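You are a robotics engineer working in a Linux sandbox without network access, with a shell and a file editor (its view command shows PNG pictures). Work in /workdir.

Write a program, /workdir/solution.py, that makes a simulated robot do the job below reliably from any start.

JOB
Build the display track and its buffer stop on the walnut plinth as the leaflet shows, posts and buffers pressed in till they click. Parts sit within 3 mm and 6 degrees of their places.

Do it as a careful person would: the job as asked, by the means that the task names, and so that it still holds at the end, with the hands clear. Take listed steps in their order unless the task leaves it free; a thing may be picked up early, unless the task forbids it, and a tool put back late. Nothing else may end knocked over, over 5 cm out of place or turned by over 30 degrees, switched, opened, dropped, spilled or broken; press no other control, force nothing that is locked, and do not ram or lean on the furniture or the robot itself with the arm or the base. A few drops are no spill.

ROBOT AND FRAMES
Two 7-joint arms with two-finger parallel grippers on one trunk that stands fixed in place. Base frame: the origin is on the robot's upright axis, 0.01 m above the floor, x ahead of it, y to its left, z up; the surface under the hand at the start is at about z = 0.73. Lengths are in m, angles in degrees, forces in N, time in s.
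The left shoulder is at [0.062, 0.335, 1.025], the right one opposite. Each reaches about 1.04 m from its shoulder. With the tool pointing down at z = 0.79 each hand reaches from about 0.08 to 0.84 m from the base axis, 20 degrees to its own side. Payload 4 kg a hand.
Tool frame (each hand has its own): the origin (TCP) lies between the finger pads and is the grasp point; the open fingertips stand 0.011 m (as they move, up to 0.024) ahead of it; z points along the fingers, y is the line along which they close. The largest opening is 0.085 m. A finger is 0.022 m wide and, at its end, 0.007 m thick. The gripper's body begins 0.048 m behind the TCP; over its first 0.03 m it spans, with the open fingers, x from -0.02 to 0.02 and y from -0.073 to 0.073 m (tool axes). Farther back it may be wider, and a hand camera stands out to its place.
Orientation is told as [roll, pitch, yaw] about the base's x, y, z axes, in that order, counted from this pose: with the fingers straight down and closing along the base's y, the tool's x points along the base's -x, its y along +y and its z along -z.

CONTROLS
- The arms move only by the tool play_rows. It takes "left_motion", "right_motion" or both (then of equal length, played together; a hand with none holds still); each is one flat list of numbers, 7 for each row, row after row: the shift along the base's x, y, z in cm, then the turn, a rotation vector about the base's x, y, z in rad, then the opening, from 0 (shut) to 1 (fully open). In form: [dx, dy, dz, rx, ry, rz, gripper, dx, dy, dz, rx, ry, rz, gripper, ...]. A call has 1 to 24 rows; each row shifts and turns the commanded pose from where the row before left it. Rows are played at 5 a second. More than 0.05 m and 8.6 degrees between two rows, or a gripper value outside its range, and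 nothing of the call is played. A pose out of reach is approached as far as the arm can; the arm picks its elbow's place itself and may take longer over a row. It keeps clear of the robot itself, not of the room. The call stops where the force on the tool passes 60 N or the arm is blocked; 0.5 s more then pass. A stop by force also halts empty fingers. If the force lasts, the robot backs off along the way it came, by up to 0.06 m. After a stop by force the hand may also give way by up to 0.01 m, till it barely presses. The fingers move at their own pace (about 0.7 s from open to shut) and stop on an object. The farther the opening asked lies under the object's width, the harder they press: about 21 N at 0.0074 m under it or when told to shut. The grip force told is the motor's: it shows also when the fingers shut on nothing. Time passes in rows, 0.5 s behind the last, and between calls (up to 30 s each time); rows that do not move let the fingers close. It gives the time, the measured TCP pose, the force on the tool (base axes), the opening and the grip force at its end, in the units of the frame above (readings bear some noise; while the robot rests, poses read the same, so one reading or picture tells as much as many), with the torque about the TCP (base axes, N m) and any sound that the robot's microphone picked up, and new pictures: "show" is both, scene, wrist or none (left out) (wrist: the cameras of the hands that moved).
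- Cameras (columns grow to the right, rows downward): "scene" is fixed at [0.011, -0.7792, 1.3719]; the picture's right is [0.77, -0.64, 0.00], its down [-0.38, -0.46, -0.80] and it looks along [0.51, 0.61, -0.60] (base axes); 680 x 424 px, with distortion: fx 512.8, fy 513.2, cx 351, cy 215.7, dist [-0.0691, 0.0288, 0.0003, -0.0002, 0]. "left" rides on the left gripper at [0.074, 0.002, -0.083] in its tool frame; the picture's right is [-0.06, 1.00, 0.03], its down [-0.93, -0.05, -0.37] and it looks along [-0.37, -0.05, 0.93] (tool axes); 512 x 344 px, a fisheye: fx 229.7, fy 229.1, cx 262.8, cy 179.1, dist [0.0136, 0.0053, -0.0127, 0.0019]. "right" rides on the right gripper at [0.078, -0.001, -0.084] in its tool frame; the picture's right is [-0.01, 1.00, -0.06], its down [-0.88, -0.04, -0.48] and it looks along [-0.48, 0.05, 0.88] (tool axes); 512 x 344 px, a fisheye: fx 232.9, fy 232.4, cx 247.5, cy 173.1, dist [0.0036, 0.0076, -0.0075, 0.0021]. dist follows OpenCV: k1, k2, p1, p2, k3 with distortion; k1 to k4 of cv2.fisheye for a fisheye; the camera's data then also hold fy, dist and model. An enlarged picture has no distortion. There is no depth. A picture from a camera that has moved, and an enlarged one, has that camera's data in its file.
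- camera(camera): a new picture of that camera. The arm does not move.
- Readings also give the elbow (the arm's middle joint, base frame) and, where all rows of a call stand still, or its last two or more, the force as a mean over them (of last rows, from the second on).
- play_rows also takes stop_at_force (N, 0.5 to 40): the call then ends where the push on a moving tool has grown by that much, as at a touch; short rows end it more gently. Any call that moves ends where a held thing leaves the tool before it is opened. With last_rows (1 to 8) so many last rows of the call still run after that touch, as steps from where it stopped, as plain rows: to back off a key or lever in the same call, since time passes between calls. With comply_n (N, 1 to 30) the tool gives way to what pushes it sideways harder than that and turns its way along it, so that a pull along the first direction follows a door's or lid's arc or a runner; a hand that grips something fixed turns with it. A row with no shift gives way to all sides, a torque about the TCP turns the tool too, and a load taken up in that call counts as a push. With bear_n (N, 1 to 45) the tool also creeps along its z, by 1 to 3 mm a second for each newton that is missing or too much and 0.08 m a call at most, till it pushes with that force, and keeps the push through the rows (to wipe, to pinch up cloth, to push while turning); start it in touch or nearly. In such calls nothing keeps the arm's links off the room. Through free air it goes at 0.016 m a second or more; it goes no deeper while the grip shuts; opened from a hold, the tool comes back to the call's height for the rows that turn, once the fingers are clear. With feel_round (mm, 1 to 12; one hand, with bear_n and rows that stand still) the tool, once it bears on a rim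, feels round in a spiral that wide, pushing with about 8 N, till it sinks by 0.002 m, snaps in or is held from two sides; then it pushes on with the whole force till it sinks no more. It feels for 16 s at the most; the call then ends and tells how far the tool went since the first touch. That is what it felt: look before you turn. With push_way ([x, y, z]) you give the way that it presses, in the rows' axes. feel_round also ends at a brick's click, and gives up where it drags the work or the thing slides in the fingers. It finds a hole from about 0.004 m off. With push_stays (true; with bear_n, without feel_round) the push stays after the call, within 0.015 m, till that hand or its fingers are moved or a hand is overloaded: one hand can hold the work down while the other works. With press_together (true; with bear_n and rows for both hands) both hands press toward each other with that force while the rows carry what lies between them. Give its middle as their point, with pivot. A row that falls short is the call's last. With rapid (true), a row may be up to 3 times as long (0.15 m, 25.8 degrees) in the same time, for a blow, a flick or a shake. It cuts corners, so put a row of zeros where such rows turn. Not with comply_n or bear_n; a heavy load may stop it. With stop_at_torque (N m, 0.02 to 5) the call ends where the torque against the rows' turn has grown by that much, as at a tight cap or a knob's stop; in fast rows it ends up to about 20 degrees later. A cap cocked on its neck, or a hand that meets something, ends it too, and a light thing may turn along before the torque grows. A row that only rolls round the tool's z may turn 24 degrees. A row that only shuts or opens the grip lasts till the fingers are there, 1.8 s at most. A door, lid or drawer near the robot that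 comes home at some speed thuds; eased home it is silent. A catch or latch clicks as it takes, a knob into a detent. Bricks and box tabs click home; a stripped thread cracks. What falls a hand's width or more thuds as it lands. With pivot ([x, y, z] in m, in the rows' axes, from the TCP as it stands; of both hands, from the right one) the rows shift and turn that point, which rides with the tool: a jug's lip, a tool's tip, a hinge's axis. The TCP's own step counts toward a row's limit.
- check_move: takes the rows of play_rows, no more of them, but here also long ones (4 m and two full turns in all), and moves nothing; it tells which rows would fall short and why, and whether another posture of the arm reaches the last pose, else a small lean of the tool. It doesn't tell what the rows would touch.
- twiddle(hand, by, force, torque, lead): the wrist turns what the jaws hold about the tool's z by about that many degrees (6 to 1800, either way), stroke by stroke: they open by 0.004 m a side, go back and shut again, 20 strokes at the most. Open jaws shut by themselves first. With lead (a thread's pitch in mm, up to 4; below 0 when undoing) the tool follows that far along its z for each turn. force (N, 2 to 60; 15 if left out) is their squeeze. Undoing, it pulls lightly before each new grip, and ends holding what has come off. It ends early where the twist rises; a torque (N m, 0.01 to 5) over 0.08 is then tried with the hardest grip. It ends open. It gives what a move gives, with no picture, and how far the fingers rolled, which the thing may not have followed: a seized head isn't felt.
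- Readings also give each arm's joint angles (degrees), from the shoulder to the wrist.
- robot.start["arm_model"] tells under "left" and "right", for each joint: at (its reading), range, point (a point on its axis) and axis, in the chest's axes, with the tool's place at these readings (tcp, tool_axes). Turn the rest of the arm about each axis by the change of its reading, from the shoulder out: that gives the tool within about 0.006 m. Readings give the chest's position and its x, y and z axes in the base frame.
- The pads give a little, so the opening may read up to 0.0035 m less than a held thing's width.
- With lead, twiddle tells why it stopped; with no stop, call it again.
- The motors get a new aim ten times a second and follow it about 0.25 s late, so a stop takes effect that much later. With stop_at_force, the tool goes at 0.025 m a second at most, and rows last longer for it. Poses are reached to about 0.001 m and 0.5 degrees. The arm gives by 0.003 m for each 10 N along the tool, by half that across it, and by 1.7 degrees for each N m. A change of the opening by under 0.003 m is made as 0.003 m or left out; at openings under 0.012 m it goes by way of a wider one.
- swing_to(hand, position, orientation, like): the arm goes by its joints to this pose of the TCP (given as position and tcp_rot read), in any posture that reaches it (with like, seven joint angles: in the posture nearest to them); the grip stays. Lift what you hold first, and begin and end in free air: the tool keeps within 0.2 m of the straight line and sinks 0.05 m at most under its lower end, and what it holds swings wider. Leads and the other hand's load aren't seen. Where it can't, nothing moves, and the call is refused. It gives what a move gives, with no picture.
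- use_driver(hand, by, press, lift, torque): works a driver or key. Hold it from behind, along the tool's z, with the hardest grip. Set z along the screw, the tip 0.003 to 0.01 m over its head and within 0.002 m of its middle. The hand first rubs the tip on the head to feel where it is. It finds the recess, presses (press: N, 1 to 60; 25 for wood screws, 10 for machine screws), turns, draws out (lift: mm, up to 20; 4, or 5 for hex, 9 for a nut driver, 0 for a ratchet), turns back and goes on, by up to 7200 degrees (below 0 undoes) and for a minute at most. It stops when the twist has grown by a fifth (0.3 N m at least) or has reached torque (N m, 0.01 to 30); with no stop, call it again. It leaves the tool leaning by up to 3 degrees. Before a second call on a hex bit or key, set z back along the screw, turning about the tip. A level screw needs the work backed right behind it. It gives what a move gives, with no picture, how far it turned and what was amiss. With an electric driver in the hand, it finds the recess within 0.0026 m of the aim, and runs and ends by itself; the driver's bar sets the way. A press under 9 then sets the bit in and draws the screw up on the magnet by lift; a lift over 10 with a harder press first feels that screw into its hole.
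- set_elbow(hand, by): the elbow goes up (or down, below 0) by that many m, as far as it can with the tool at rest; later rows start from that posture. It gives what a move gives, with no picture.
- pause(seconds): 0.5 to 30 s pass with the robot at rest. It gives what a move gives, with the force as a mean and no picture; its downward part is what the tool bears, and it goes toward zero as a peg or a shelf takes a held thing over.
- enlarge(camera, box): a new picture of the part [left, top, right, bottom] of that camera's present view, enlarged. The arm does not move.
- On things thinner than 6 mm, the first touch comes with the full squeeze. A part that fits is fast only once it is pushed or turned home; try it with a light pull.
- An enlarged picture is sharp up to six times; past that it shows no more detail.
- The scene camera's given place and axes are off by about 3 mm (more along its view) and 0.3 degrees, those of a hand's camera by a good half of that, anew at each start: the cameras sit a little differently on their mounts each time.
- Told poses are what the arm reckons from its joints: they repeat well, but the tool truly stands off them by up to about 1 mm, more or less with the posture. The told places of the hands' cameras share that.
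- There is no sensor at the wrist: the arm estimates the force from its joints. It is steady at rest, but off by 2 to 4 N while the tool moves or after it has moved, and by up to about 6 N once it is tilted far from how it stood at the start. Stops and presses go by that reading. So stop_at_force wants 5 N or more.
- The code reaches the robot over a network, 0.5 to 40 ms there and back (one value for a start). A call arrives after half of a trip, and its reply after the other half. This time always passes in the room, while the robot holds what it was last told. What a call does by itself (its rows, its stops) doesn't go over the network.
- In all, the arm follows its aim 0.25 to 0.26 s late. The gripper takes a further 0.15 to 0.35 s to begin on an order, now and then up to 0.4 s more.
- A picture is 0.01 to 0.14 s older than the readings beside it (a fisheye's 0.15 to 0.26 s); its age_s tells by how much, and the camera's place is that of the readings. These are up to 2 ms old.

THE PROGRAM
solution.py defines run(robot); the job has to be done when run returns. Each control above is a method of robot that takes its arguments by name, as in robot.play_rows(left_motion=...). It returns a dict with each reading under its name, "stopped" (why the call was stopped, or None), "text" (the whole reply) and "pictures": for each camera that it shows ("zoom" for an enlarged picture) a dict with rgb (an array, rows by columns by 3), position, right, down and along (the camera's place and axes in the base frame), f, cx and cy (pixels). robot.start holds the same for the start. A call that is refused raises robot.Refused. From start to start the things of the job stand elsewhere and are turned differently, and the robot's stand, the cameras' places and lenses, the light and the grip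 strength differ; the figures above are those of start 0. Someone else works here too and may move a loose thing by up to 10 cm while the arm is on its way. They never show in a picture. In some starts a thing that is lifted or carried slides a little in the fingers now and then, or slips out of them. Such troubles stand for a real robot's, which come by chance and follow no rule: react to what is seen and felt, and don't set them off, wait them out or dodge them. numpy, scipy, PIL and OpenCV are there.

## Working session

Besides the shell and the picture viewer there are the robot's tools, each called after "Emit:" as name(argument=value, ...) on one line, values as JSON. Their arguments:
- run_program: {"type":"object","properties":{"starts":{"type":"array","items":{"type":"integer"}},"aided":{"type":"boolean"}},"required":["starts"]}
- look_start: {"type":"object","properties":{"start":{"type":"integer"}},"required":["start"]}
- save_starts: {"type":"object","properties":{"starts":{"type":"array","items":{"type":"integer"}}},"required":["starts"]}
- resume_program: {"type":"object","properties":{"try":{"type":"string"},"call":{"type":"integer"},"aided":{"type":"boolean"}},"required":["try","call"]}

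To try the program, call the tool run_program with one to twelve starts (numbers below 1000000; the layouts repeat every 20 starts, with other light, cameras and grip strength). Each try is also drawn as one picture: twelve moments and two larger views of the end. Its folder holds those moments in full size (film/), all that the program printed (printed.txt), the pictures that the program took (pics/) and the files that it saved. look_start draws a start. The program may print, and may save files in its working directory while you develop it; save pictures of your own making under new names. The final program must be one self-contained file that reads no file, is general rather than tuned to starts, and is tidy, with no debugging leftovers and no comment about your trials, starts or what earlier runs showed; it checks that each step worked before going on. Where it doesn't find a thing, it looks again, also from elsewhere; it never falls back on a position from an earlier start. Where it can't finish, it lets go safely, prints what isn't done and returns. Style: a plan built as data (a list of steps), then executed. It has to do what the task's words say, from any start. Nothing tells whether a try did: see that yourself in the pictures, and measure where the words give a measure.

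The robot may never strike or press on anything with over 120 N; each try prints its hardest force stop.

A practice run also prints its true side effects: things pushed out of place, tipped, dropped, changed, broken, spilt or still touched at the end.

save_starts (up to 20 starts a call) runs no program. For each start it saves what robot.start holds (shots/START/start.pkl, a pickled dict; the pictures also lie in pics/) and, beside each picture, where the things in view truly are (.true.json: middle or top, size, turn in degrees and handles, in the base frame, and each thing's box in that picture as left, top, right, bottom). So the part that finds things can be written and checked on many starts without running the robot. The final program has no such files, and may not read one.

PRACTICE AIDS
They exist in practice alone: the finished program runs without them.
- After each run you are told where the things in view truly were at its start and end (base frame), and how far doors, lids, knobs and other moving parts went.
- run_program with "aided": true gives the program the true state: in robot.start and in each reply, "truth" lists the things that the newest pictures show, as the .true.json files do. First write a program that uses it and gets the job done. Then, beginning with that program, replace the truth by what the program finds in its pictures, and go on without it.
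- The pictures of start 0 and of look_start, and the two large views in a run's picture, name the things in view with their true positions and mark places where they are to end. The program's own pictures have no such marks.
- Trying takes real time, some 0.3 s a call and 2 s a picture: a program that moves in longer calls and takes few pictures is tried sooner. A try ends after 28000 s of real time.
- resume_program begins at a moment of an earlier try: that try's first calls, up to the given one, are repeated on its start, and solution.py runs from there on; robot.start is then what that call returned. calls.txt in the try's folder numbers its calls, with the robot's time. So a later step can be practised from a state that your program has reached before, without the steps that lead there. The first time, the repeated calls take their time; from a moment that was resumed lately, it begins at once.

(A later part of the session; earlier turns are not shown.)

Emit:
run_program(starts=[207,208,209,210,211,212,213,265])

```text
start 207: the program ran to its end; ended at 1100 s after 734 calls; force stops 0; side effects: none; picture: runs/086_start207/film.png
truly, at the start (base frame, m): walnut track plinth middle [0.581, 0.1, 0.749], turned -89.0 degrees; oak sleeper middle [0.507, 0.563, 0.747], turned 53.0 degrees; oak sleeper middle [0.448, 0.332, 0.747], turned -79.0 degrees; oak sleeper middle [0.541, 0.413, 0.747], turned -92.0 degrees; oak sleeper middle [0.597, 0.345, 0.747], turned -68.0 degrees; oak sleeper middle [0.712, 0.508, 0.747], turned -166.0 degrees; oak sleeper middle [0.432, 0.403, 0.747], turned 141.0 degrees; black rail middle [0.436, 0.055, 0.754], turned -86.0 degrees; black rail middle [0.476, 0.058, 0.754], turned -86.0 degrees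; red stop beam middle [0.632, -0.319, 0.746], turned -1.0 degrees; brass stop lantern middle [0.512, -0.13, 0.758], turned -164.0 degrees; buffer stop post middle [0.622, -0.173, 0.785], turned 103.0 degrees; buffer stop post middle [0.679, -0.16, 0.785], turned 103.0 degrees; black buffer middle [0.727, -0.113, 0.747], turned 148.0 degrees; black buffer middle [0.604, -0.09, 0.747], turned 113.0 degrees; buffer parts holder middle [0.657, -0.195, 0.747], turned -77.0 degrees
truly, at the end (base frame, m): walnut track plinth middle [0.581, 0.099, 0.749], turned -89.0 degrees; oak sleeper middle [0.583, 0.016, 0.763], turned 91.0 degrees; oak sleeper middle [0.58, 0.153, 0.763], turned -89.0 degrees; oak sleeper middle [0.58, 0.199, 0.763], turned 91.0 degrees; oak sleeper middle [0.582, 0.062, 0.763], turned -89.0 degrees; oak sleeper middle [0.579, 0.245, 0.763], turned 91.0 degrees; oak sleeper middle [0.581, 0.107, 0.763], turned -89.0 degrees; black rail middle [0.619, 0.129, 0.774], turned -89.0 degrees; black rail middle [0.543, 0.128, 0.774], turned -89.0 degrees; red stop beam middle [0.584, -0.03, 0.821], turned -179.0 degrees; brass stop lantern middle [0.584, -0.031, 0.843], turned -129.0 degrees; buffer stop post middle [0.638, -0.04, 0.789], turned -89.0 degrees; buffer stop post middle [0.529, -0.042, 0.789], turned -89.0 degrees; black buffer middle [0.615, -0.018, 0.821], turned -179.0 degrees; black buffer middle [0.552, -0.02, 0.821], turned 1.0 degrees; black pin cap middle [0.355, 0.578, 0.746], turned -81.0 degrees

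start 208: the program ran to its end; ended at 857 s after 594 calls; force stops 0; side effects: none; picture: runs/086_start208/film.png
truly, at the start (base frame, m): walnut track plinth middle [0.546, 0.114, 0.751], turned -86.0 degrees; oak sleeper middle [0.389, 0.294, 0.749], turned -52.0 degrees; oak sleeper middle [0.514, 0.459, 0.749], turned -179.0 degrees; oak sleeper middle [0.379, 0.529, 0.749], turned -35.0 degrees; oak sleeper middle [0.416, -0.258, 0.749], turned 38.0 degrees; oak sleeper middle [0.629, 0.463, 0.749], turned -131.0 degrees; oak sleeper middle [0.719, 0.378, 0.749], turned -103.0 degrees; black rail middle [0.367, 0.093, 0.756], turned -83.0 degrees; black rail middle [0.404, 0.098, 0.756], turned -83.0 degrees; red stop beam middle [0.446, 0.368, 0.748], turned -14.0 degrees; brass stop lantern middle [0.557, -0.105, 0.759], turned 161.0 degrees; buffer stop post middle [0.555, -0.18, 0.784], turned 67.0 degrees; buffer stop post middle [0.605, -0.201, 0.784], turned 67.0 degrees; black buffer middle [0.392, -0.135, 0.749], turned 79.0 degrees; black buffer middle [0.652, -0.27, 0.749], turned -142.0 degrees; black pin cap middle [0.48, 0.595, 0.749], turned -126.0 degrees
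truly, at the end (base frame, m): walnut track plinth middle [0.546, 0.114, 0.751], turned -86.0 degrees; oak sleeper middle [0.536, 0.248, 0.763], turned -86.0 degrees; oak sleeper middle [0.545, 0.121, 0.763], turned -86.0 degrees; oak sleeper middle [0.539, 0.206, 0.763], turned -86.0 degrees; oak sleeper middle [0.548, 0.08, 0.763], turned 94.0 degrees; oak sleeper middle [0.542, 0.164, 0.763], turned -86.0 degrees; oak sleeper middle [0.552, 0.037, 0.763], turned -86.0 degrees; black rail middle [0.578, 0.143, 0.774], turned -86.0 degrees; black rail middle [0.51, 0.138, 0.774], turned -86.0 degrees; red stop beam middle [0.555, -0.005, 0.817], turned -176.0 degrees; brass stop lantern middle [0.555, -0.005, 0.837], turned 176.0 degrees; buffer stop post middle [0.506, -0.018, 0.788], turned -86.0 degrees; buffer stop post middle [0.605, -0.01, 0.788], turned -86.0 degrees; black buffer middle [0.582, 0.008, 0.817], turned 5.0 degrees; black buffer middle [0.525, 0.004, 0.817], turned 4.0 degrees; black pin cap middle [0.48, 0.595, 0.749], turned -126.0 degrees

start 209: the program ran to its end; ended at 955 s after 657 calls; force stops 0; side effects: none; picture: runs/086_start209/film.png
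truly, at the start (base frame, m): walnut track plinth middle [0.54, -0.111, 0.749], turned -89.0 degrees; oak sleeper middle [0.463, 0.129, 0.747], turned -77.0 degrees; oak sleeper middle [0.49, 0.373, 0.747], turned 127.0 degrees; oak sleeper middle [0.415, 0.233, 0.747], turned -13.0 degrees; oak sleeper middle [0.415, -0.437, 0.747], turned 22.0 degrees; oak sleeper middle [0.651, 0.189, 0.747], turned -130.0 degrees; oak sleeper middle [0.62, 0.328, 0.747], turned -12.0 degrees; black rail middle [0.383, -0.072, 0.754], turned -84.0 degrees; black rail middle [0.422, -0.068, 0.754], turned -84.0 degrees; red stop beam middle [0.522, 0.203, 0.746], turned -179.0 degrees; brass stop lantern middle [0.413, -0.296, 0.758], turned 115.0 degrees; buffer stop post middle [0.485, -0.364, 0.784], turned 99.0 degrees; buffer stop post middle [0.541, -0.355, 0.784], turned 99.0 degrees; black buffer middle [0.601, -0.499, 0.747], turned -104.0 degrees; black buffer middle [0.374, -0.308, 0.747], turned 86.0 degrees; grooved rail holder middle [0.402, -0.07, 0.745], turned -84.0 degrees
truly, at the end (base frame, m): walnut track plinth middle [0.539, -0.113, 0.749], turned -89.0 degrees; oak sleeper middle [0.54, -0.149, 0.762], turned 91.0 degrees; oak sleeper middle [0.539, -0.105, 0.762], turned -89.0 degrees; oak sleeper middle [0.537, -0.016, 0.762], turned 91.0 degrees; oak sleeper middle [0.538, -0.06, 0.762], turned -89.0 degrees; oak sleeper middle [0.541, -0.194, 0.762], turned 91.0 degrees; oak sleeper middle [0.536, 0.029, 0.762], turned 91.0 degrees; black rail middle [0.502, -0.085, 0.774], turned -89.0 degrees; black rail middle [0.575, -0.083, 0.774], turned -89.0 degrees; red stop beam middle [0.542, -0.238, 0.819], turned -179.0 degrees; brass stop lantern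 middle [0.542, -0.238, 0.84], turned -78.0 degrees; buffer stop post middle [0.489, -0.249, 0.788], turned -89.0 degrees; buffer stop post middle [0.595, -0.247, 0.788], turned -89.0 degrees; black buffer middle [0.572, -0.226, 0.819], turned 2.0 degrees; black buffer middle [0.511, -0.227, 0.819], turned 2.0 degrees; black pin cap middle [0.365, 0.455, 0.747], turned -149.0 degrees
sleeper 1: the fingers did not get hold of the part

start 210: the program ran to its end; ended at 1104 s after 780 calls; force stops 0; side effects: none; picture: runs/086_start210/film.png
truly, at the start (base frame, m): walnut track plinth middle [0.597, 0.127, 0.758], turned 102.0 degrees; oak sleeper middle [0.495, 0.456, 0.756], turned -103.0 degrees; oak sleeper middle [0.535, -0.285, 0.756], turned 176.0 degrees; oak sleeper middle [0.474, 0.4, 0.756], turned -78.0 degrees; oak sleeper middle [0.759, 0.37, 0.756], turned -100.0 degrees; oak sleeper middle [0.603, 0.378, 0.756], turned -79.0 degrees; oak sleeper middle [0.459, 0.341, 0.756], turned -99.0 degrees; black rail middle [0.453, 0.041, 0.763], turned -85.0 degrees; black rail middle [0.49, 0.044, 0.763], turned -85.0 degrees; red stop beam middle [0.636, 0.477, 0.755], turned -46.0 degrees; brass stop lantern middle [0.566, -0.093, 0.766], turned 125.0 degrees; buffer stop post middle [0.638, -0.18, 0.791], turned 83.0 degrees; buffer stop post middle [0.691, -0.187, 0.791], turned 83.0 degrees; black buffer middle [0.591, -0.182, 0.756], turned -129.0 degrees; black buffer middle [0.772, -0.298, 0.756], turned 74.0 degrees; black pin cap middle [0.426, 0.567, 0.756], turned -119.0 degrees
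truly, at the end (base frame, m): walnut track plinth middle [0.597, 0.128, 0.758], turned 102.0 degrees; oak sleeper middle [0.625, -0.004, 0.771], turned 102.0 degrees; oak sleeper middle [0.581, 0.203, 0.771], turned 102.0 degrees; oak sleeper middle [0.616, 0.038, 0.771], turned 102.0 degrees; oak sleeper middle [0.59, 0.161, 0.771], turned -78.0 degrees; oak sleeper middle [0.608, 0.079, 0.771], turned 102.0 degrees; oak sleeper middle [0.599, 0.12, 0.771], turned 102.0 degrees; black rail middle [0.637, 0.107, 0.781], turned -78.0 degrees; black rail middle [0.569, 0.094, 0.781], turned -78.0 degrees; red stop beam middle [0.573, 0.243, 0.824], turned 12.0 degrees; brass stop lantern middle [0.573, 0.244, 0.844], turned 160.0 degrees; buffer stop post middle [0.62, 0.263, 0.795], turned 102.0 degrees; buffer stop post middle [0.522, 0.242, 0.795], turned 102.0 degrees; black buffer middle [0.603, 0.239, 0.824], turned 8.0 degrees; black buffer middle [0.547, 0.226, 0.824], turned 10.0 degrees; black pin cap middle [0.426, 0.567, 0.756], turned -119.0 degrees

start 211: the program ran to its end; ended at 577 s after 282 calls; force stops 0; side effects: none; picture: runs/086_start211/film.png
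truly, at the start (base frame, m): walnut track plinth middle [0.51, -0.052, 0.751], turned -100.0 degrees; oak sleeper middle [0.472, 0.272, 0.749], turned -97.0 degrees; oak sleeper middle [0.421, 0.357, 0.749], turned 147.0 degrees; oak sleeper middle [0.518, 0.39, 0.749], turned -146.0 degrees; oak sleeper middle [0.589, 0.175, 0.749], turned -134.0 degrees; oak sleeper middle [0.723, 0.185, 0.749], turned 85.0 degrees; oak sleeper middle [0.741, 0.351, 0.749], turned -105.0 degrees; black rail middle [0.313, -0.068, 0.75], turned 76.0 degrees; black rail middle [0.404, -0.016, 0.756], turned -101.0 degrees; red stop beam middle [0.318, -0.381, 0.748], turned 46.0 degrees; brass stop lantern middle [0.424, -0.44, 0.76], turned -155.0 degrees; buffer stop post middle [0.446, -0.294, 0.788], turned 86.0 degrees; buffer stop post middle [0.506, -0.299, 0.788], turned 86.0 degrees; black buffer middle [0.33, -0.224, 0.749], turned 115.0 degrees; black buffer middle [0.392, -0.258, 0.749], turned -46.0 degrees; buffer parts holder middle [0.474, -0.327, 0.749], turned -94.0 degrees
truly, at the end (base frame, m): walnut track plinth middle [0.51, -0.052, 0.751], turned -100.0 degrees; oak sleeper middle [0.519, 0.003, 0.765], turned -99.0 degrees; oak sleeper middle [0.535, 0.097, 0.765], turned -99.0 degrees; oak sleeper middle [0.527, 0.05, 0.765], turned -100.0 degrees; oak sleeper middle [0.504, -0.09, 0.765], turned -100.0 degrees; oak sleeper middle [0.708, 0.139, 0.749], turned 86.0 degrees; oak sleeper middle [0.512, -0.044, 0.765], turned -100.0 degrees; black rail middle [0.313, -0.068, 0.75], turned 76.0 degrees; black rail middle [0.404, -0.016, 0.756], turned -101.0 degrees; red stop beam middle [0.318, -0.381, 0.748], turned 46.0 degrees; brass stop lantern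 middle [0.424, -0.44, 0.76], turned -155.0 degrees; buffer stop post middle [0.446, -0.294, 0.788], turned 86.0 degrees; buffer stop post middle [0.506, -0.299, 0.788], turned 86.0 degrees; black buffer middle [0.33, -0.224, 0.749], turned 115.0 degrees; black buffer middle [0.392, -0.258, 0.749], turned -46.0 degrees; black pin cap middle [0.472, 0.518, 0.748], turned -109.0 degrees
sleeper 6: the fingers did not get hold of the part
sleeper 6: no hand can reach there
sleeper 6: no hand can reach there
sleeper 6: no hand can reach there
sleeper 6: no hand can reach there
sleeper 6: no hand can reach there
sleeper 6: no hand can reach there
sleeper 6: no hand can reach there
sleeper 6: no hand can reach there
Stopped: sleeper 6 could not be fitted. Not done: sleeper 6, rail 1, rail 2, post 1, post 2, beam, buffer 1, buffer 2, lantern.

start 212: the program ran to its end; ended at 1021 s after 674 calls; force stops 1, the hardest at 60 N; side effects: none; picture: runs/086_start212/film.png
truly, at the start (base frame, m): walnut track plinth middle [0.528, -0.056, 0.755], turned -98.0 degrees; oak sleeper middle [0.5, 0.198, 0.753], turned -11.0 degrees; oak sleeper middle [0.522, 0.467, 0.753], turned -1.0 degrees; oak sleeper middle [0.444, 0.353, 0.753], turned -118.0 degrees; oak sleeper middle [0.424, -0.353, 0.753], turned 104.0 degrees; oak sleeper middle [0.443, 0.444, 0.753], turned -153.0 degrees; oak sleeper middle [0.716, 0.396, 0.753], turned -42.0 degrees; black rail middle [0.391, 0.01, 0.76], turned -92.0 degrees; black rail middle [0.427, 0.009, 0.76], turned -92.0 degrees; red stop beam middle [0.744, 0.279, 0.752], turned -37.0 degrees; brass stop lantern middle [0.443, -0.294, 0.763], turned 99.0 degrees; buffer stop post middle [0.556, -0.282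, 0.788], turned 85.0 degrees; buffer stop post middle [0.609, -0.286, 0.788], turned 85.0 degrees; black buffer middle [0.715, -0.322, 0.753], turned 3.0 degrees; black buffer middle [0.654, -0.293, 0.753], turned -74.0 degrees; display track leaflet middle [0.736, -0.015, 0.873], turned -92.0 degrees
truly, at the end (base frame, m): walnut track plinth middle [0.529, -0.056, 0.755], turned -97.0 degrees; oak sleeper middle [0.525, -0.09, 0.767], turned -97.0 degrees; oak sleeper middle [0.545, 0.076, 0.767], turned 83.0 degrees; oak sleeper middle [0.53, -0.048, 0.767], turned -97.0 degrees; oak sleeper middle [0.535, -0.007, 0.767], turned 83.0 degrees; oak sleeper middle [0.54, 0.035, 0.767], turned -97.0 degrees; oak sleeper middle [0.52, -0.132, 0.767], turned 83.0 degrees; black rail middle [0.498, -0.024, 0.778], turned -97.0 degrees; black rail middle [0.566, -0.033, 0.778], turned -97.0 degrees; red stop beam middle [0.514, -0.172, 0.821], turned 173.0 degrees; brass stop lantern middle [0.514, -0.172, 0.84], turned -133.0 degrees; buffer stop post middle [0.464, -0.176, 0.792], turned -97.0 degrees; buffer stop post middle [0.562, -0.188, 0.792], turned -97.0 degrees; black buffer middle [0.544, -0.165, 0.82], turned 67.0 degrees; black buffer middle [0.487, -0.158, 0.821], turned -7.0 degrees; black pin cap middle [0.427, 0.532, 0.753], turned -107.0 degrees

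start 213: the program ran to its end; ended at 852 s after 596 calls; force stops 0; side effects: none; picture: runs/086_start213/film.png
truly, at the start (base frame, m): walnut track plinth middle [0.464, -0.107, 0.743], turned -88.0 degrees; oak sleeper middle [0.33, 0.172, 0.741], turned -13.0 degrees; oak sleeper middle [0.484, 0.136, 0.741], turned 22.0 degrees; oak sleeper middle [0.619, 0.307, 0.741], turned -81.0 degrees; oak sleeper middle [0.592, 0.128, 0.741], turned -95.0 degrees; oak sleeper middle [0.589, 0.201, 0.741], turned 47.0 degrees; oak sleeper middle [0.36, -0.382, 0.741], turned -151.0 degrees; black rail middle [0.322, -0.063, 0.748], turned -89.0 degrees; black rail middle [0.36, -0.062, 0.748], turned -89.0 degrees; red stop beam middle [0.43, 0.312, 0.74], turned 152.0 degrees; brass stop lantern middle [0.396, -0.513, 0.752], turned 102.0 degrees; buffer stop post middle [0.471, -0.392, 0.777], turned 90.0 degrees; buffer stop post middle [0.527, -0.392, 0.777], turned 90.0 degrees; black buffer middle [0.29, -0.221, 0.741], turned 159.0 degrees; black buffer middle [0.596, -0.512, 0.741], turned -5.0 degrees; display track leaflet middle [0.663, -0.127, 0.864], turned -93.0 degrees
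truly, at the end (base frame, m): walnut track plinth middle [0.465, -0.107, 0.743], turned -88.0 degrees; oak sleeper middle [0.465, -0.099, 0.756], turned 92.0 degrees; oak sleeper middle [0.461, 0.032, 0.756], turned 92.0 degrees; oak sleeper middle [0.462, -0.011, 0.756], turned -88.0 degrees; oak sleeper middle [0.467, -0.187, 0.756], turned 91.0 degrees; oak sleeper middle [0.466, -0.143, 0.756], turned 92.0 degrees; oak sleeper middle [0.463, -0.055, 0.756], turned -88.0 degrees; black rail middle [0.428, -0.079, 0.767], turned -89.0 degrees; black rail middle [0.5, -0.077, 0.767], turned -89.0 degrees; red stop beam middle [0.469, -0.23, 0.812], turned -178.0 degrees; brass stop lantern middle [0.469, -0.23, 0.832], turned -107.0 degrees; buffer stop post middle [0.417, -0.242, 0.781], turned -88.0 degrees; buffer stop post middle [0.52, -0.239, 0.781], turned -88.0 degrees; black buffer middle [0.498, -0.218, 0.812], turned 5.0 degrees; black buffer middle [0.439, -0.219, 0.812], turned 2.0 degrees; black pin cap middle [0.399, 0.499, 0.741], turned -96.0 degrees

start 265: the program ran to its end; ended at 1093 s after 765 calls; force stops 0; side effects: none; picture: runs/086_start265/film.png
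truly, at the start (base frame, m): walnut track plinth middle [0.544, 0.127, 0.748], turned -76.0 degrees; oak sleeper middle [0.405, 0.362, 0.746], turned 25.0 degrees; oak sleeper middle [0.347, 0.36, 0.746], turned 37.0 degrees; oak sleeper middle [0.52, 0.533, 0.746], turned -125.0 degrees; oak sleeper middle [0.355, 0.537, 0.746], turned -65.0 degrees; oak sleeper middle [0.573, 0.456, 0.746], turned -45.0 degrees; oak sleeper middle [0.471, -0.16, 0.746], turned 77.0 degrees; black rail middle [0.629, 0.145, 0.747], turned 104.0 degrees; black rail middle [0.426, 0.126, 0.753], turned -86.0 degrees; red stop beam middle [0.382, 0.481, 0.745], turned -155.0 degrees; brass stop lantern middle [0.714, -0.076, 0.756], turned 102.0 degrees; buffer stop post middle [0.584, -0.14, 0.781], turned 104.0 degrees; buffer stop post middle [0.636, -0.127, 0.781], turned 105.0 degrees; black buffer middle [0.502, -0.061, 0.746], turned 7.0 degrees; black buffer middle [0.702, -0.133, 0.746], turned -68.0 degrees; walnut valve chest middle [0.486, 0.68, 0.758], turned -48.0 degrees
truly, at the end (base frame, m): walnut track plinth middle [0.545, 0.126, 0.748], turned -76.0 degrees; oak sleeper middle [0.523, 0.215, 0.761], turned 104.0 degrees; oak sleeper middle [0.563, 0.052, 0.761], turned -76.0 degrees; oak sleeper middle [0.533, 0.174, 0.761], turned -76.0 degrees; oak sleeper middle [0.543, 0.133, 0.761], turned -76.0 degrees; oak sleeper middle [0.513, 0.255, 0.761], turned -76.0 degrees; oak sleeper middle [0.553, 0.093, 0.761], turned 104.0 degrees; black rail middle [0.505, 0.143, 0.771], turned 104.0 degrees; black rail middle [0.572, 0.16, 0.771], turned -76.0 degrees; red stop beam middle [0.574, 0.012, 0.814], turned -166.0 degrees; brass stop lantern middle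 [0.574, 0.012, 0.833], turned -104.0 degrees; buffer stop post middle [0.528, -0.01, 0.785], turned -76.0 degrees; buffer stop post middle [0.624, 0.014, 0.785], turned -76.0 degrees; black buffer middle [0.544, 0.016, 0.814], turned -168.0 degrees; black buffer middle [0.599, 0.03, 0.814], turned -166.0 degrees; black pin cap middle [0.251, 0.692, 0.746], turned -120.0 degrees
```

View /workdir/runs/086_start211/film.png

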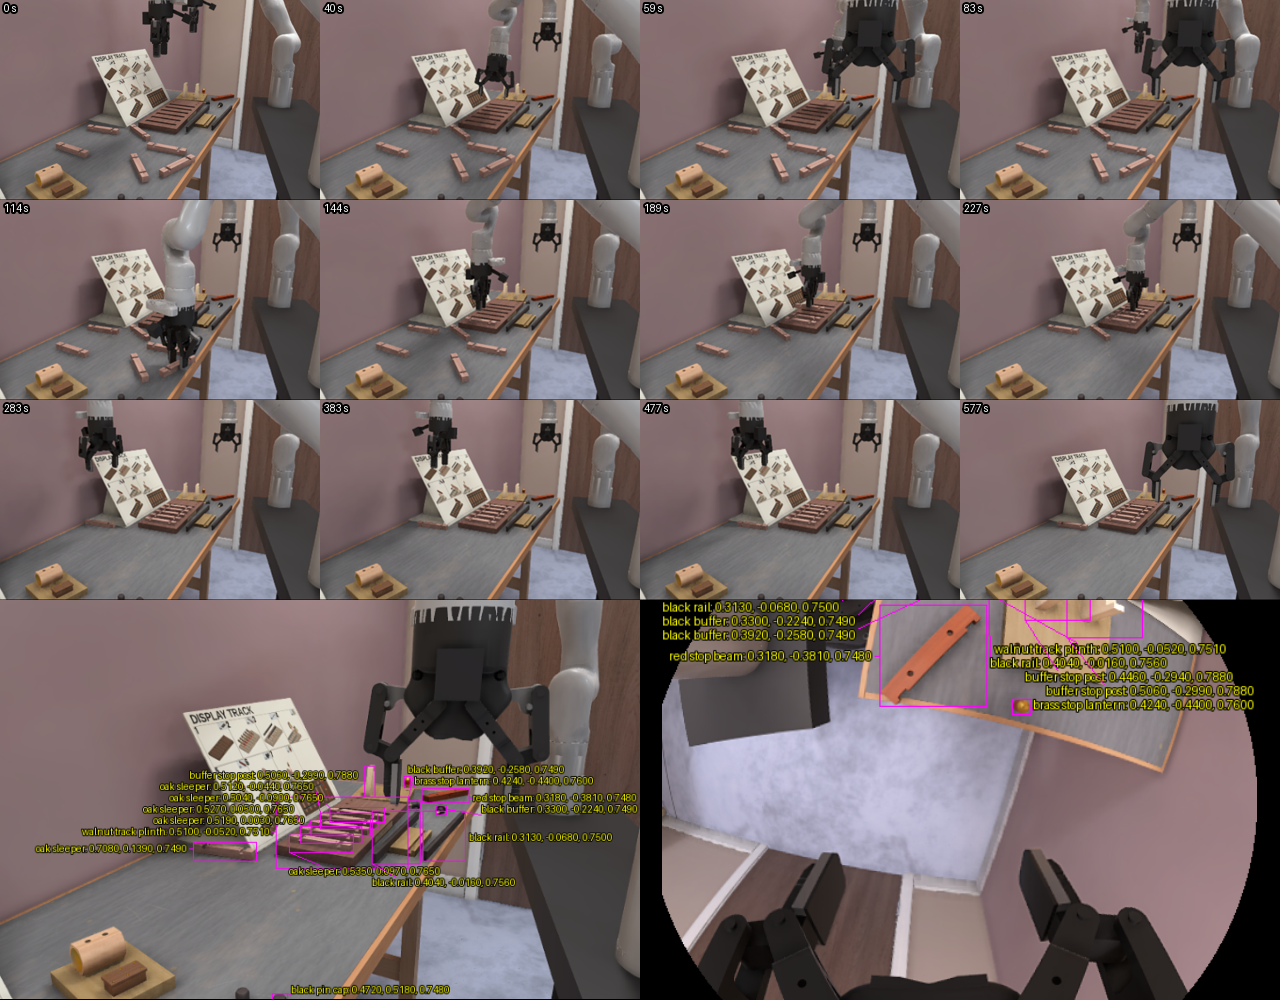

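```bash
cd /workdir && ls runs/086_start211 runs/086_start211/film; ls runs/086_start211/pics | tail -60; sed -n 195,282p runs/086_start211/calls.txt | tr '\n' ';'
```

```text
runs/086_start211:
calls.txt
film
film.png
pics
printed.txt
solution.py

runs/086_start211/film:
00_0s.png
01_40s.png
02_59s.png
03_83s.png
04_114s.png
05_144s.png
06_189s.png
07_227s.png
08_283s.png
09_383s.png
10_477s.png
11_577s.png
238_zoom.json
238_zoom.png
239_zoom.json
239_zoom.png
245_zoom.json
245_zoom.png
248_left.json
248_left.png
249_zoom.json
249_zoom.png
250_zoom.json
250_zoom.png
256_zoom.json
256_zoom.png
259_left.json
259_left.png
260_zoom.json
260_zoom.png
261_zoom.json
261_zoom.png
267_zoom.json
267_zoom.png
270_left.json
270_left.png
271_zoom.json
271_zoom.png
272_zoom.json
272_zoom.png
278_zoom.json
278_zoom.png
281_left.json
281_left.png
282_zoom.json
282_zoom.png
283_zoom.json
283_zoom.png
289_zoom.json
289_zoom.png
292_left.json
292_left.png
293_zoom.json
293_zoom.png
294_zoom.json
294_zoom.png
300_zoom.json
300_zoom.png
303_left.json
303_left.png
304_zoom.json
304_zoom.png
305_zoom.json
305_zoom.png
311_zoom.json
311_zoom.png
314_left.json
314_left.png
315_zoom.json
315_zoom.png
316_zoom.json
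316_zoom.png
195 305.4 s play_rows;196 305.4 s check_move;197 309.8 s play_rows;198 310.7 s play_rows;199 313.8 s play_rows;200 317.6 s play_rows;201 318.9 s play_rows;202 319.0 s check_move;203 322.5 s play_rows;204 325.2 s play_rows;205 325.2 s camera;206 325.2 s enlarge;207 325.2 s enlarge;208 325.8 s enlarge;209 350.8 s play_rows;210 351.4 s play_rows;211 351.6 s check_move;212 354.5 s play_rows;213 354.6 s enlarge;214 354.8 s check_move;215 357.6 s play_rows;216 357.6 s camera;217 357.6 s enlarge;218 358.1 s enlarge;219 382.9 s play_rows;220 383.6 s play_rows;221 383.8 s check_move;222 386.3 s play_rows;223 386.3 s enlarge;224 386.5 s check_move;225 389.2 s play_rows;226 389.2 s camera;227 389.3 s enlarge;228 389.9 s enlarge;229 414.5 s play_rows;230 415.2 s play_rows;231 415.4 s check_move;232 418.1 s play_rows;233 418.1 s enlarge;234 418.4 s check_move;235 421.1 s play_rows;236 421.1 s camera;237 421.1 s enlarge;238 421.7 s enlarge;239 444.8 s play_rows;240 445.5 s play_rows;241 445.7 s check_move;242 448.4 s play_rows;243 448.4 s enlarge;244 448.7 s check_move;245 451.4 s play_rows;246 451.4 s camera;247 451.4 s enlarge;248 452.0 s enlarge;249 477.0 s play_rows;250 477.7 s play_rows;251 477.8 s check_move;252 480.5 s play_rows;253 480.6 s enlarge;254 480.8 s check_move;255 483.5 s play_rows;256 483.6 s camera;257 483.6 s enlarge;258 484.2 s enlarge;259 508.3 s play_rows;260 509.0 s play_rows;261 509.1 s check_move;262 511.8 s play_rows;263 511.8 s enlarge;264 512.1 s check_move;265 514.8 s play_rows;266 514.8 s camera;267 514.8 s enlarge;268 515.4 s enlarge;269 540.2 s play_rows;270 540.9 s play_rows;271 541.0 s check_move;272 543.7 s play_rows;273 543.7 s enlarge;274 544.0 s check_move;275 546.7 s play_rows;276 546.7 s camera;277 546.8 s enlarge;278 547.3 s enlarge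;279 571.9 s play_rows;280 572.6 s play_rows;281 572.6 s check_move;282 576.5 s play_rows;
```

```bash
cd /workdir && cat mont.py; ls runs/086_start211/pics/*.png | sed 's/.*\///' | tr '\n' ' ' | tail -c 900; echo; sed -n 170,196p runs/086_start211/calls.txt | tr '\n' ';'
```

```text
import sys,cv2,numpy as np
out=sys.argv[1]; n=int(sys.argv[2]); sc=float(sys.argv[3]); fs=sys.argv[4:]
ims=[cv2.imread(f) for f in fs]
H=max(i.shape[0] for i in ims); W=max(i.shape[1] for i in ims)
o=[]
for f,i in zip(fs,ims):
    c=np.zeros((H,W,3),np.uint8); c[:i.shape[0],:i.shape[1]]=i
    c=cv2.resize(c,None,fx=sc,fy=sc,interpolation=cv2.INTER_CUBIC if sc>1 else cv2.INTER_AREA)
    t='/'.join(f.split('/')[-3:])[-34:-4]
    cv2.putText(c,t,(3,12),0,0.4,(0,0,0),3);cv2.putText(c,t,(3,12),0,0.4,(0,255,255),1)
    o.append(c)
while len(o)%n: o.append(o[0]*0)
cv2.imwrite(out,np.vstack([np.hstack(o[r:r+n]) for r in range(0,len(o),n)]))
 069_right.png 070_zoom.png 071_zoom.png 074_right.png 081_left.png 082_zoom.png 083_zoom.png 084_zoom.png 085_zoom.png 086_zoom.png 089_left.png 090_zoom.png 096_zoom.png 106_zoom.png 108_zoom.png 115_zoom.png 120_zoom.png 128_zoom.png 130_zoom.png 137_zoom.png 142_zoom.png 150_zoom.png 152_zoom.png 158_zoom.png 163_zoom.png 171_zoom.png 173_zoom.png 180_zoom.png 184_zoom.png 192_zoom.png 194_zoom.png 201_zoom.png 205_zoom.png 217_zoom.png 221_left.png 222_zoom.png 223_zoom.png 236_left.png 237_zoom.png 238_zoom.png 239_zoom.png 245_zoom.png 248_left.png 249_zoom.png 250_zoom.png 256_zoom.png 259_left.png 260_zoom.png 261_zoom.png 267_zoom.png 270_left.png 271_zoom.png 272_zoom.png 278_zoom.png 281_left.png 282_zoom.png 283_zoom.png 289_zoom.png 292_left.png 293_zoom.png 294_zoom.png 300_zoom.png 303_left.png 304_zoom.png 305_zoom.png 311_zoom.png 314_left.png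 315_zoom.png 316_zoom.png 
170 249.7 s play_rows;171 251.7 s play_rows;172 253.4 s play_rows;173 255.1 s play_rows;174 255.1 s enlarge;175 259.1 s play_rows;176 259.3 s check_move;177 263.4 s play_rows;178 263.4 s enlarge;179 264.3 s play_rows;180 266.0 s play_rows;181 268.1 s play_rows;182 270.2 s play_rows;183 271.9 s play_rows;184 272.6 s play_rows;185 273.4 s play_rows;186 273.5 s check_move;187 277.1 s play_rows;188 279.6 s play_rows;189 279.6 s enlarge;190 279.9 s check_move;191 282.8 s play_rows;192 282.8 s camera;193 282.8 s enlarge;194 283.4 s enlarge;195 305.4 s play_rows;196 305.4 s check_move;
```

```bash
cd /workdir/runs/086_start211/pics && python3 /workdir/mont.py /tmp/m211.png 3 0.85 081_left.png 221_left.png 222_zoom.png 236_left.png 237_zoom.png 315_zoom.png
```

```text
(no output)
```

View /tmp/m211.png

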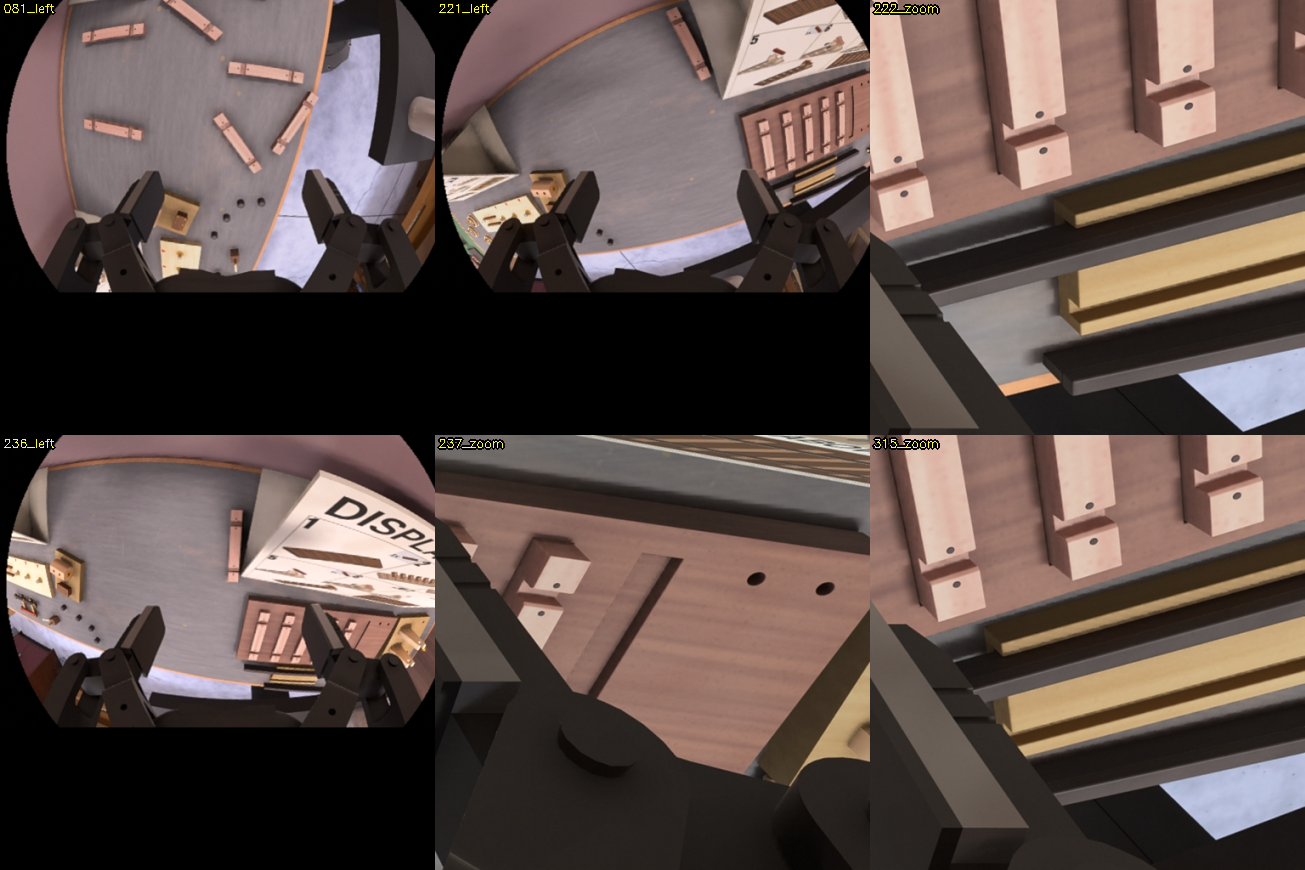

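```bash
cd /workdir && cat dev/dbg.py; grep -n "def leaflet_shape" -A22 src/15_kit.py; grep -n "def finger_shape" -B3 -A50 src/15_kit.py src/30_arm.py | cut -d- -f3- | head -90; ls runs | grep -E "start(11|31|111|131|151|171|191)$"
```

```text
import glob,pickle,sys,time
exec(''.join(open(f).read() for f in sorted(glob.glob('/workdir/src/*.py'))))
np.set_printoptions(precision=2,suppress=True,linewidth=170)
def rpose(l,h): return frame(l[h+'_position'],Rotation.from_euler('xyz',l[h+'_tcp_rot'],degrees=True).as_matrix()@FINGERS_DOWN[:3,:3])
def load(paths,mounts):
    V={}
    for p in paths:
        for t,pic,l,tr in pickle.load(open(p,'rb')):
            h=min((h for h in HANDS if h+'_position' in l),key=lambda h:np.linalg.norm(np.array(l[h+'_position'])-pic['position']))
            v=View(pic,mounts[h],[Thing('fingers',finger_shape(round(l[h+'_gripper_width']*1000)),rpose(l,h))]); v.hand=h; v.tool=rpose(l,h); v.truth=tr
            V[t]=v
    return V
def draw(things,v,others=(),k=1,crop=False,label=''):
    im=cv2.resize(v.picture['rgb'][:,:,::-1].copy(),None,fx=k,fy=k,interpolation=cv2.INTER_CUBIC); al=[]
    for t in things:
        p=probe(t,v,1.2*MM,[o for o in others if o is not t])
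        if not len(p.points): continue
        w=p.match(np.zeros(len(p.points)),.3*MM)[1]
        for u,a in zip((v.project(p.points)+.5)*k-.5,w):
            cv2.circle(im,tuple(int(c*16) for c in u),14,(0,int(255*min(1,2*a)),int(255*min(1,2-2*a))) if a>.25 else (255,0,255),-1,cv2.LINE_AA,4); al.append(u)
    if crop and al:
        al=np.array(al); c=(al.min(0)+al.max(0))/2; r=(al.max(0)-al.min(0)).max()/2*1.25
        im=cv2.warpAffine(im,np.array([[256/r,0,256-256/r*c[0]],[0,256/r,256-256/r*c[1]]]),(512,512),flags=cv2.INTER_CUBIC)
    cv2.putText(im,label,(3,14),0,.5,(0,0,0),3); cv2.putText(im,label,(3,14),0,.5,(0,255,255),1)
    return im
def sheet(ims,n=4,out='/tmp/m.png',k=1):
    H=max(i.shape[0] for i in ims);W=max(i.shape[1] for i in ims)
    ims=[np.pad(i,((0,H-i.shape[0]),(0,W-i.shape[1]),(0,0))) for i in ims]
    n=min(n,len(ims))
    while len(ims)%n: ims.append(ims[0]*0)
    im=np.vstack([np.hstack(ims[r:r+n]) for r in range(0,len(ims),n)])
    cv2.imwrite(out,cv2.resize(im,None,fx=k,fy=k,interpolation=cv2.INTER_AREA))
def ps(T): return f"{T[:3,3]*1000} {Rotation.from_matrix(T[:3,:3]).as_euler('xyz',degrees=True)}"
def dataset(ids=None):
    exec(open('dev/aid.py').read(),globals())
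    for i,(p,P,s,off,T) in sorted(pickle.load(open('dev/data.pkl','rb')).items()):
        if ids and i not in ids: continue
        V=load([p],{h:Mount(off[h],.7*MM) for h in HANDS})
        yield i,V,truth_bench(T,Bench(Thing('plinth',plinth_shape(s),P),s))
note=lambda *a:None
def unpack(p): return View(p[0],Mount(p[1],.7*MM),[Thing('fingers',finger_shape(85),p[2])])
_SH=lru_cache(None)(lambda k,s:(leaflet_shape if k=='leaflet' else KINDS[k].shape)(s))
_B={}
def seen(paths):
    for p in paths:
        for n,e in enumerate(pickle.load(open(p,'rb'))):
            k=[Thing(a,_SH(a,s),P) for a,P,s in e['known']]
            if p not in _B: _B[p]=Bench(k[0],e['known'][0][2])
            b=copy(_B[p]); b.plinth=k[0]; b.table=Thing('table',TABLE,e['table']); b.loose=k[1:]
            e.update(b=b,guess=Thing(e['kind'],b.shapes[e['kind']],e['pose']),view=unpack(e['view']),close=unpack(e['close']),tag=p.split('start')[1].split('/')[0]+f'.{n}')
            yield e
def pics(d,pat):
    import json
    for f in sorted(glob.glob(f'{d}/pics/{pat}.json')):
        if '.true' in f or '/000_' in f: continue
        p=json.load(open(f)); p['rgb']=cv2.imread(f[:-4]+'png')[:,:,::-1].copy(); yield p
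def firsts(d):
    return [View(next(pics(d,'*_'+h)),Mount(),[Thing('fingers',finger_shape(85),frame((.38,.22*s,1.06))@turn(Y,-15)@FINGERS_DOWN)]) for h,s in(('left',1),('right',-1))]
def offline(d,n):
    src=open('/workdir/dev/e6.py').read(); exec(src[src.index('def restore'):src.index('def resumed')]+src[src.index('def plan_note'):src.index('class suppress')].replace(' note(',' print('),globals())
    start,states=pickle.load(open(f'/workdir/runs/{d}/states.pkl','rb'))
    class R: pass
    R.start=start; B=Builder(R); return B,restore(B,states[n]),PLAN[[s.name for s in PLAN].index(states[n]['tag'])]
006_start11
012_start11
023_start111
057_start131
066_start151
075_start171
081_start191
```

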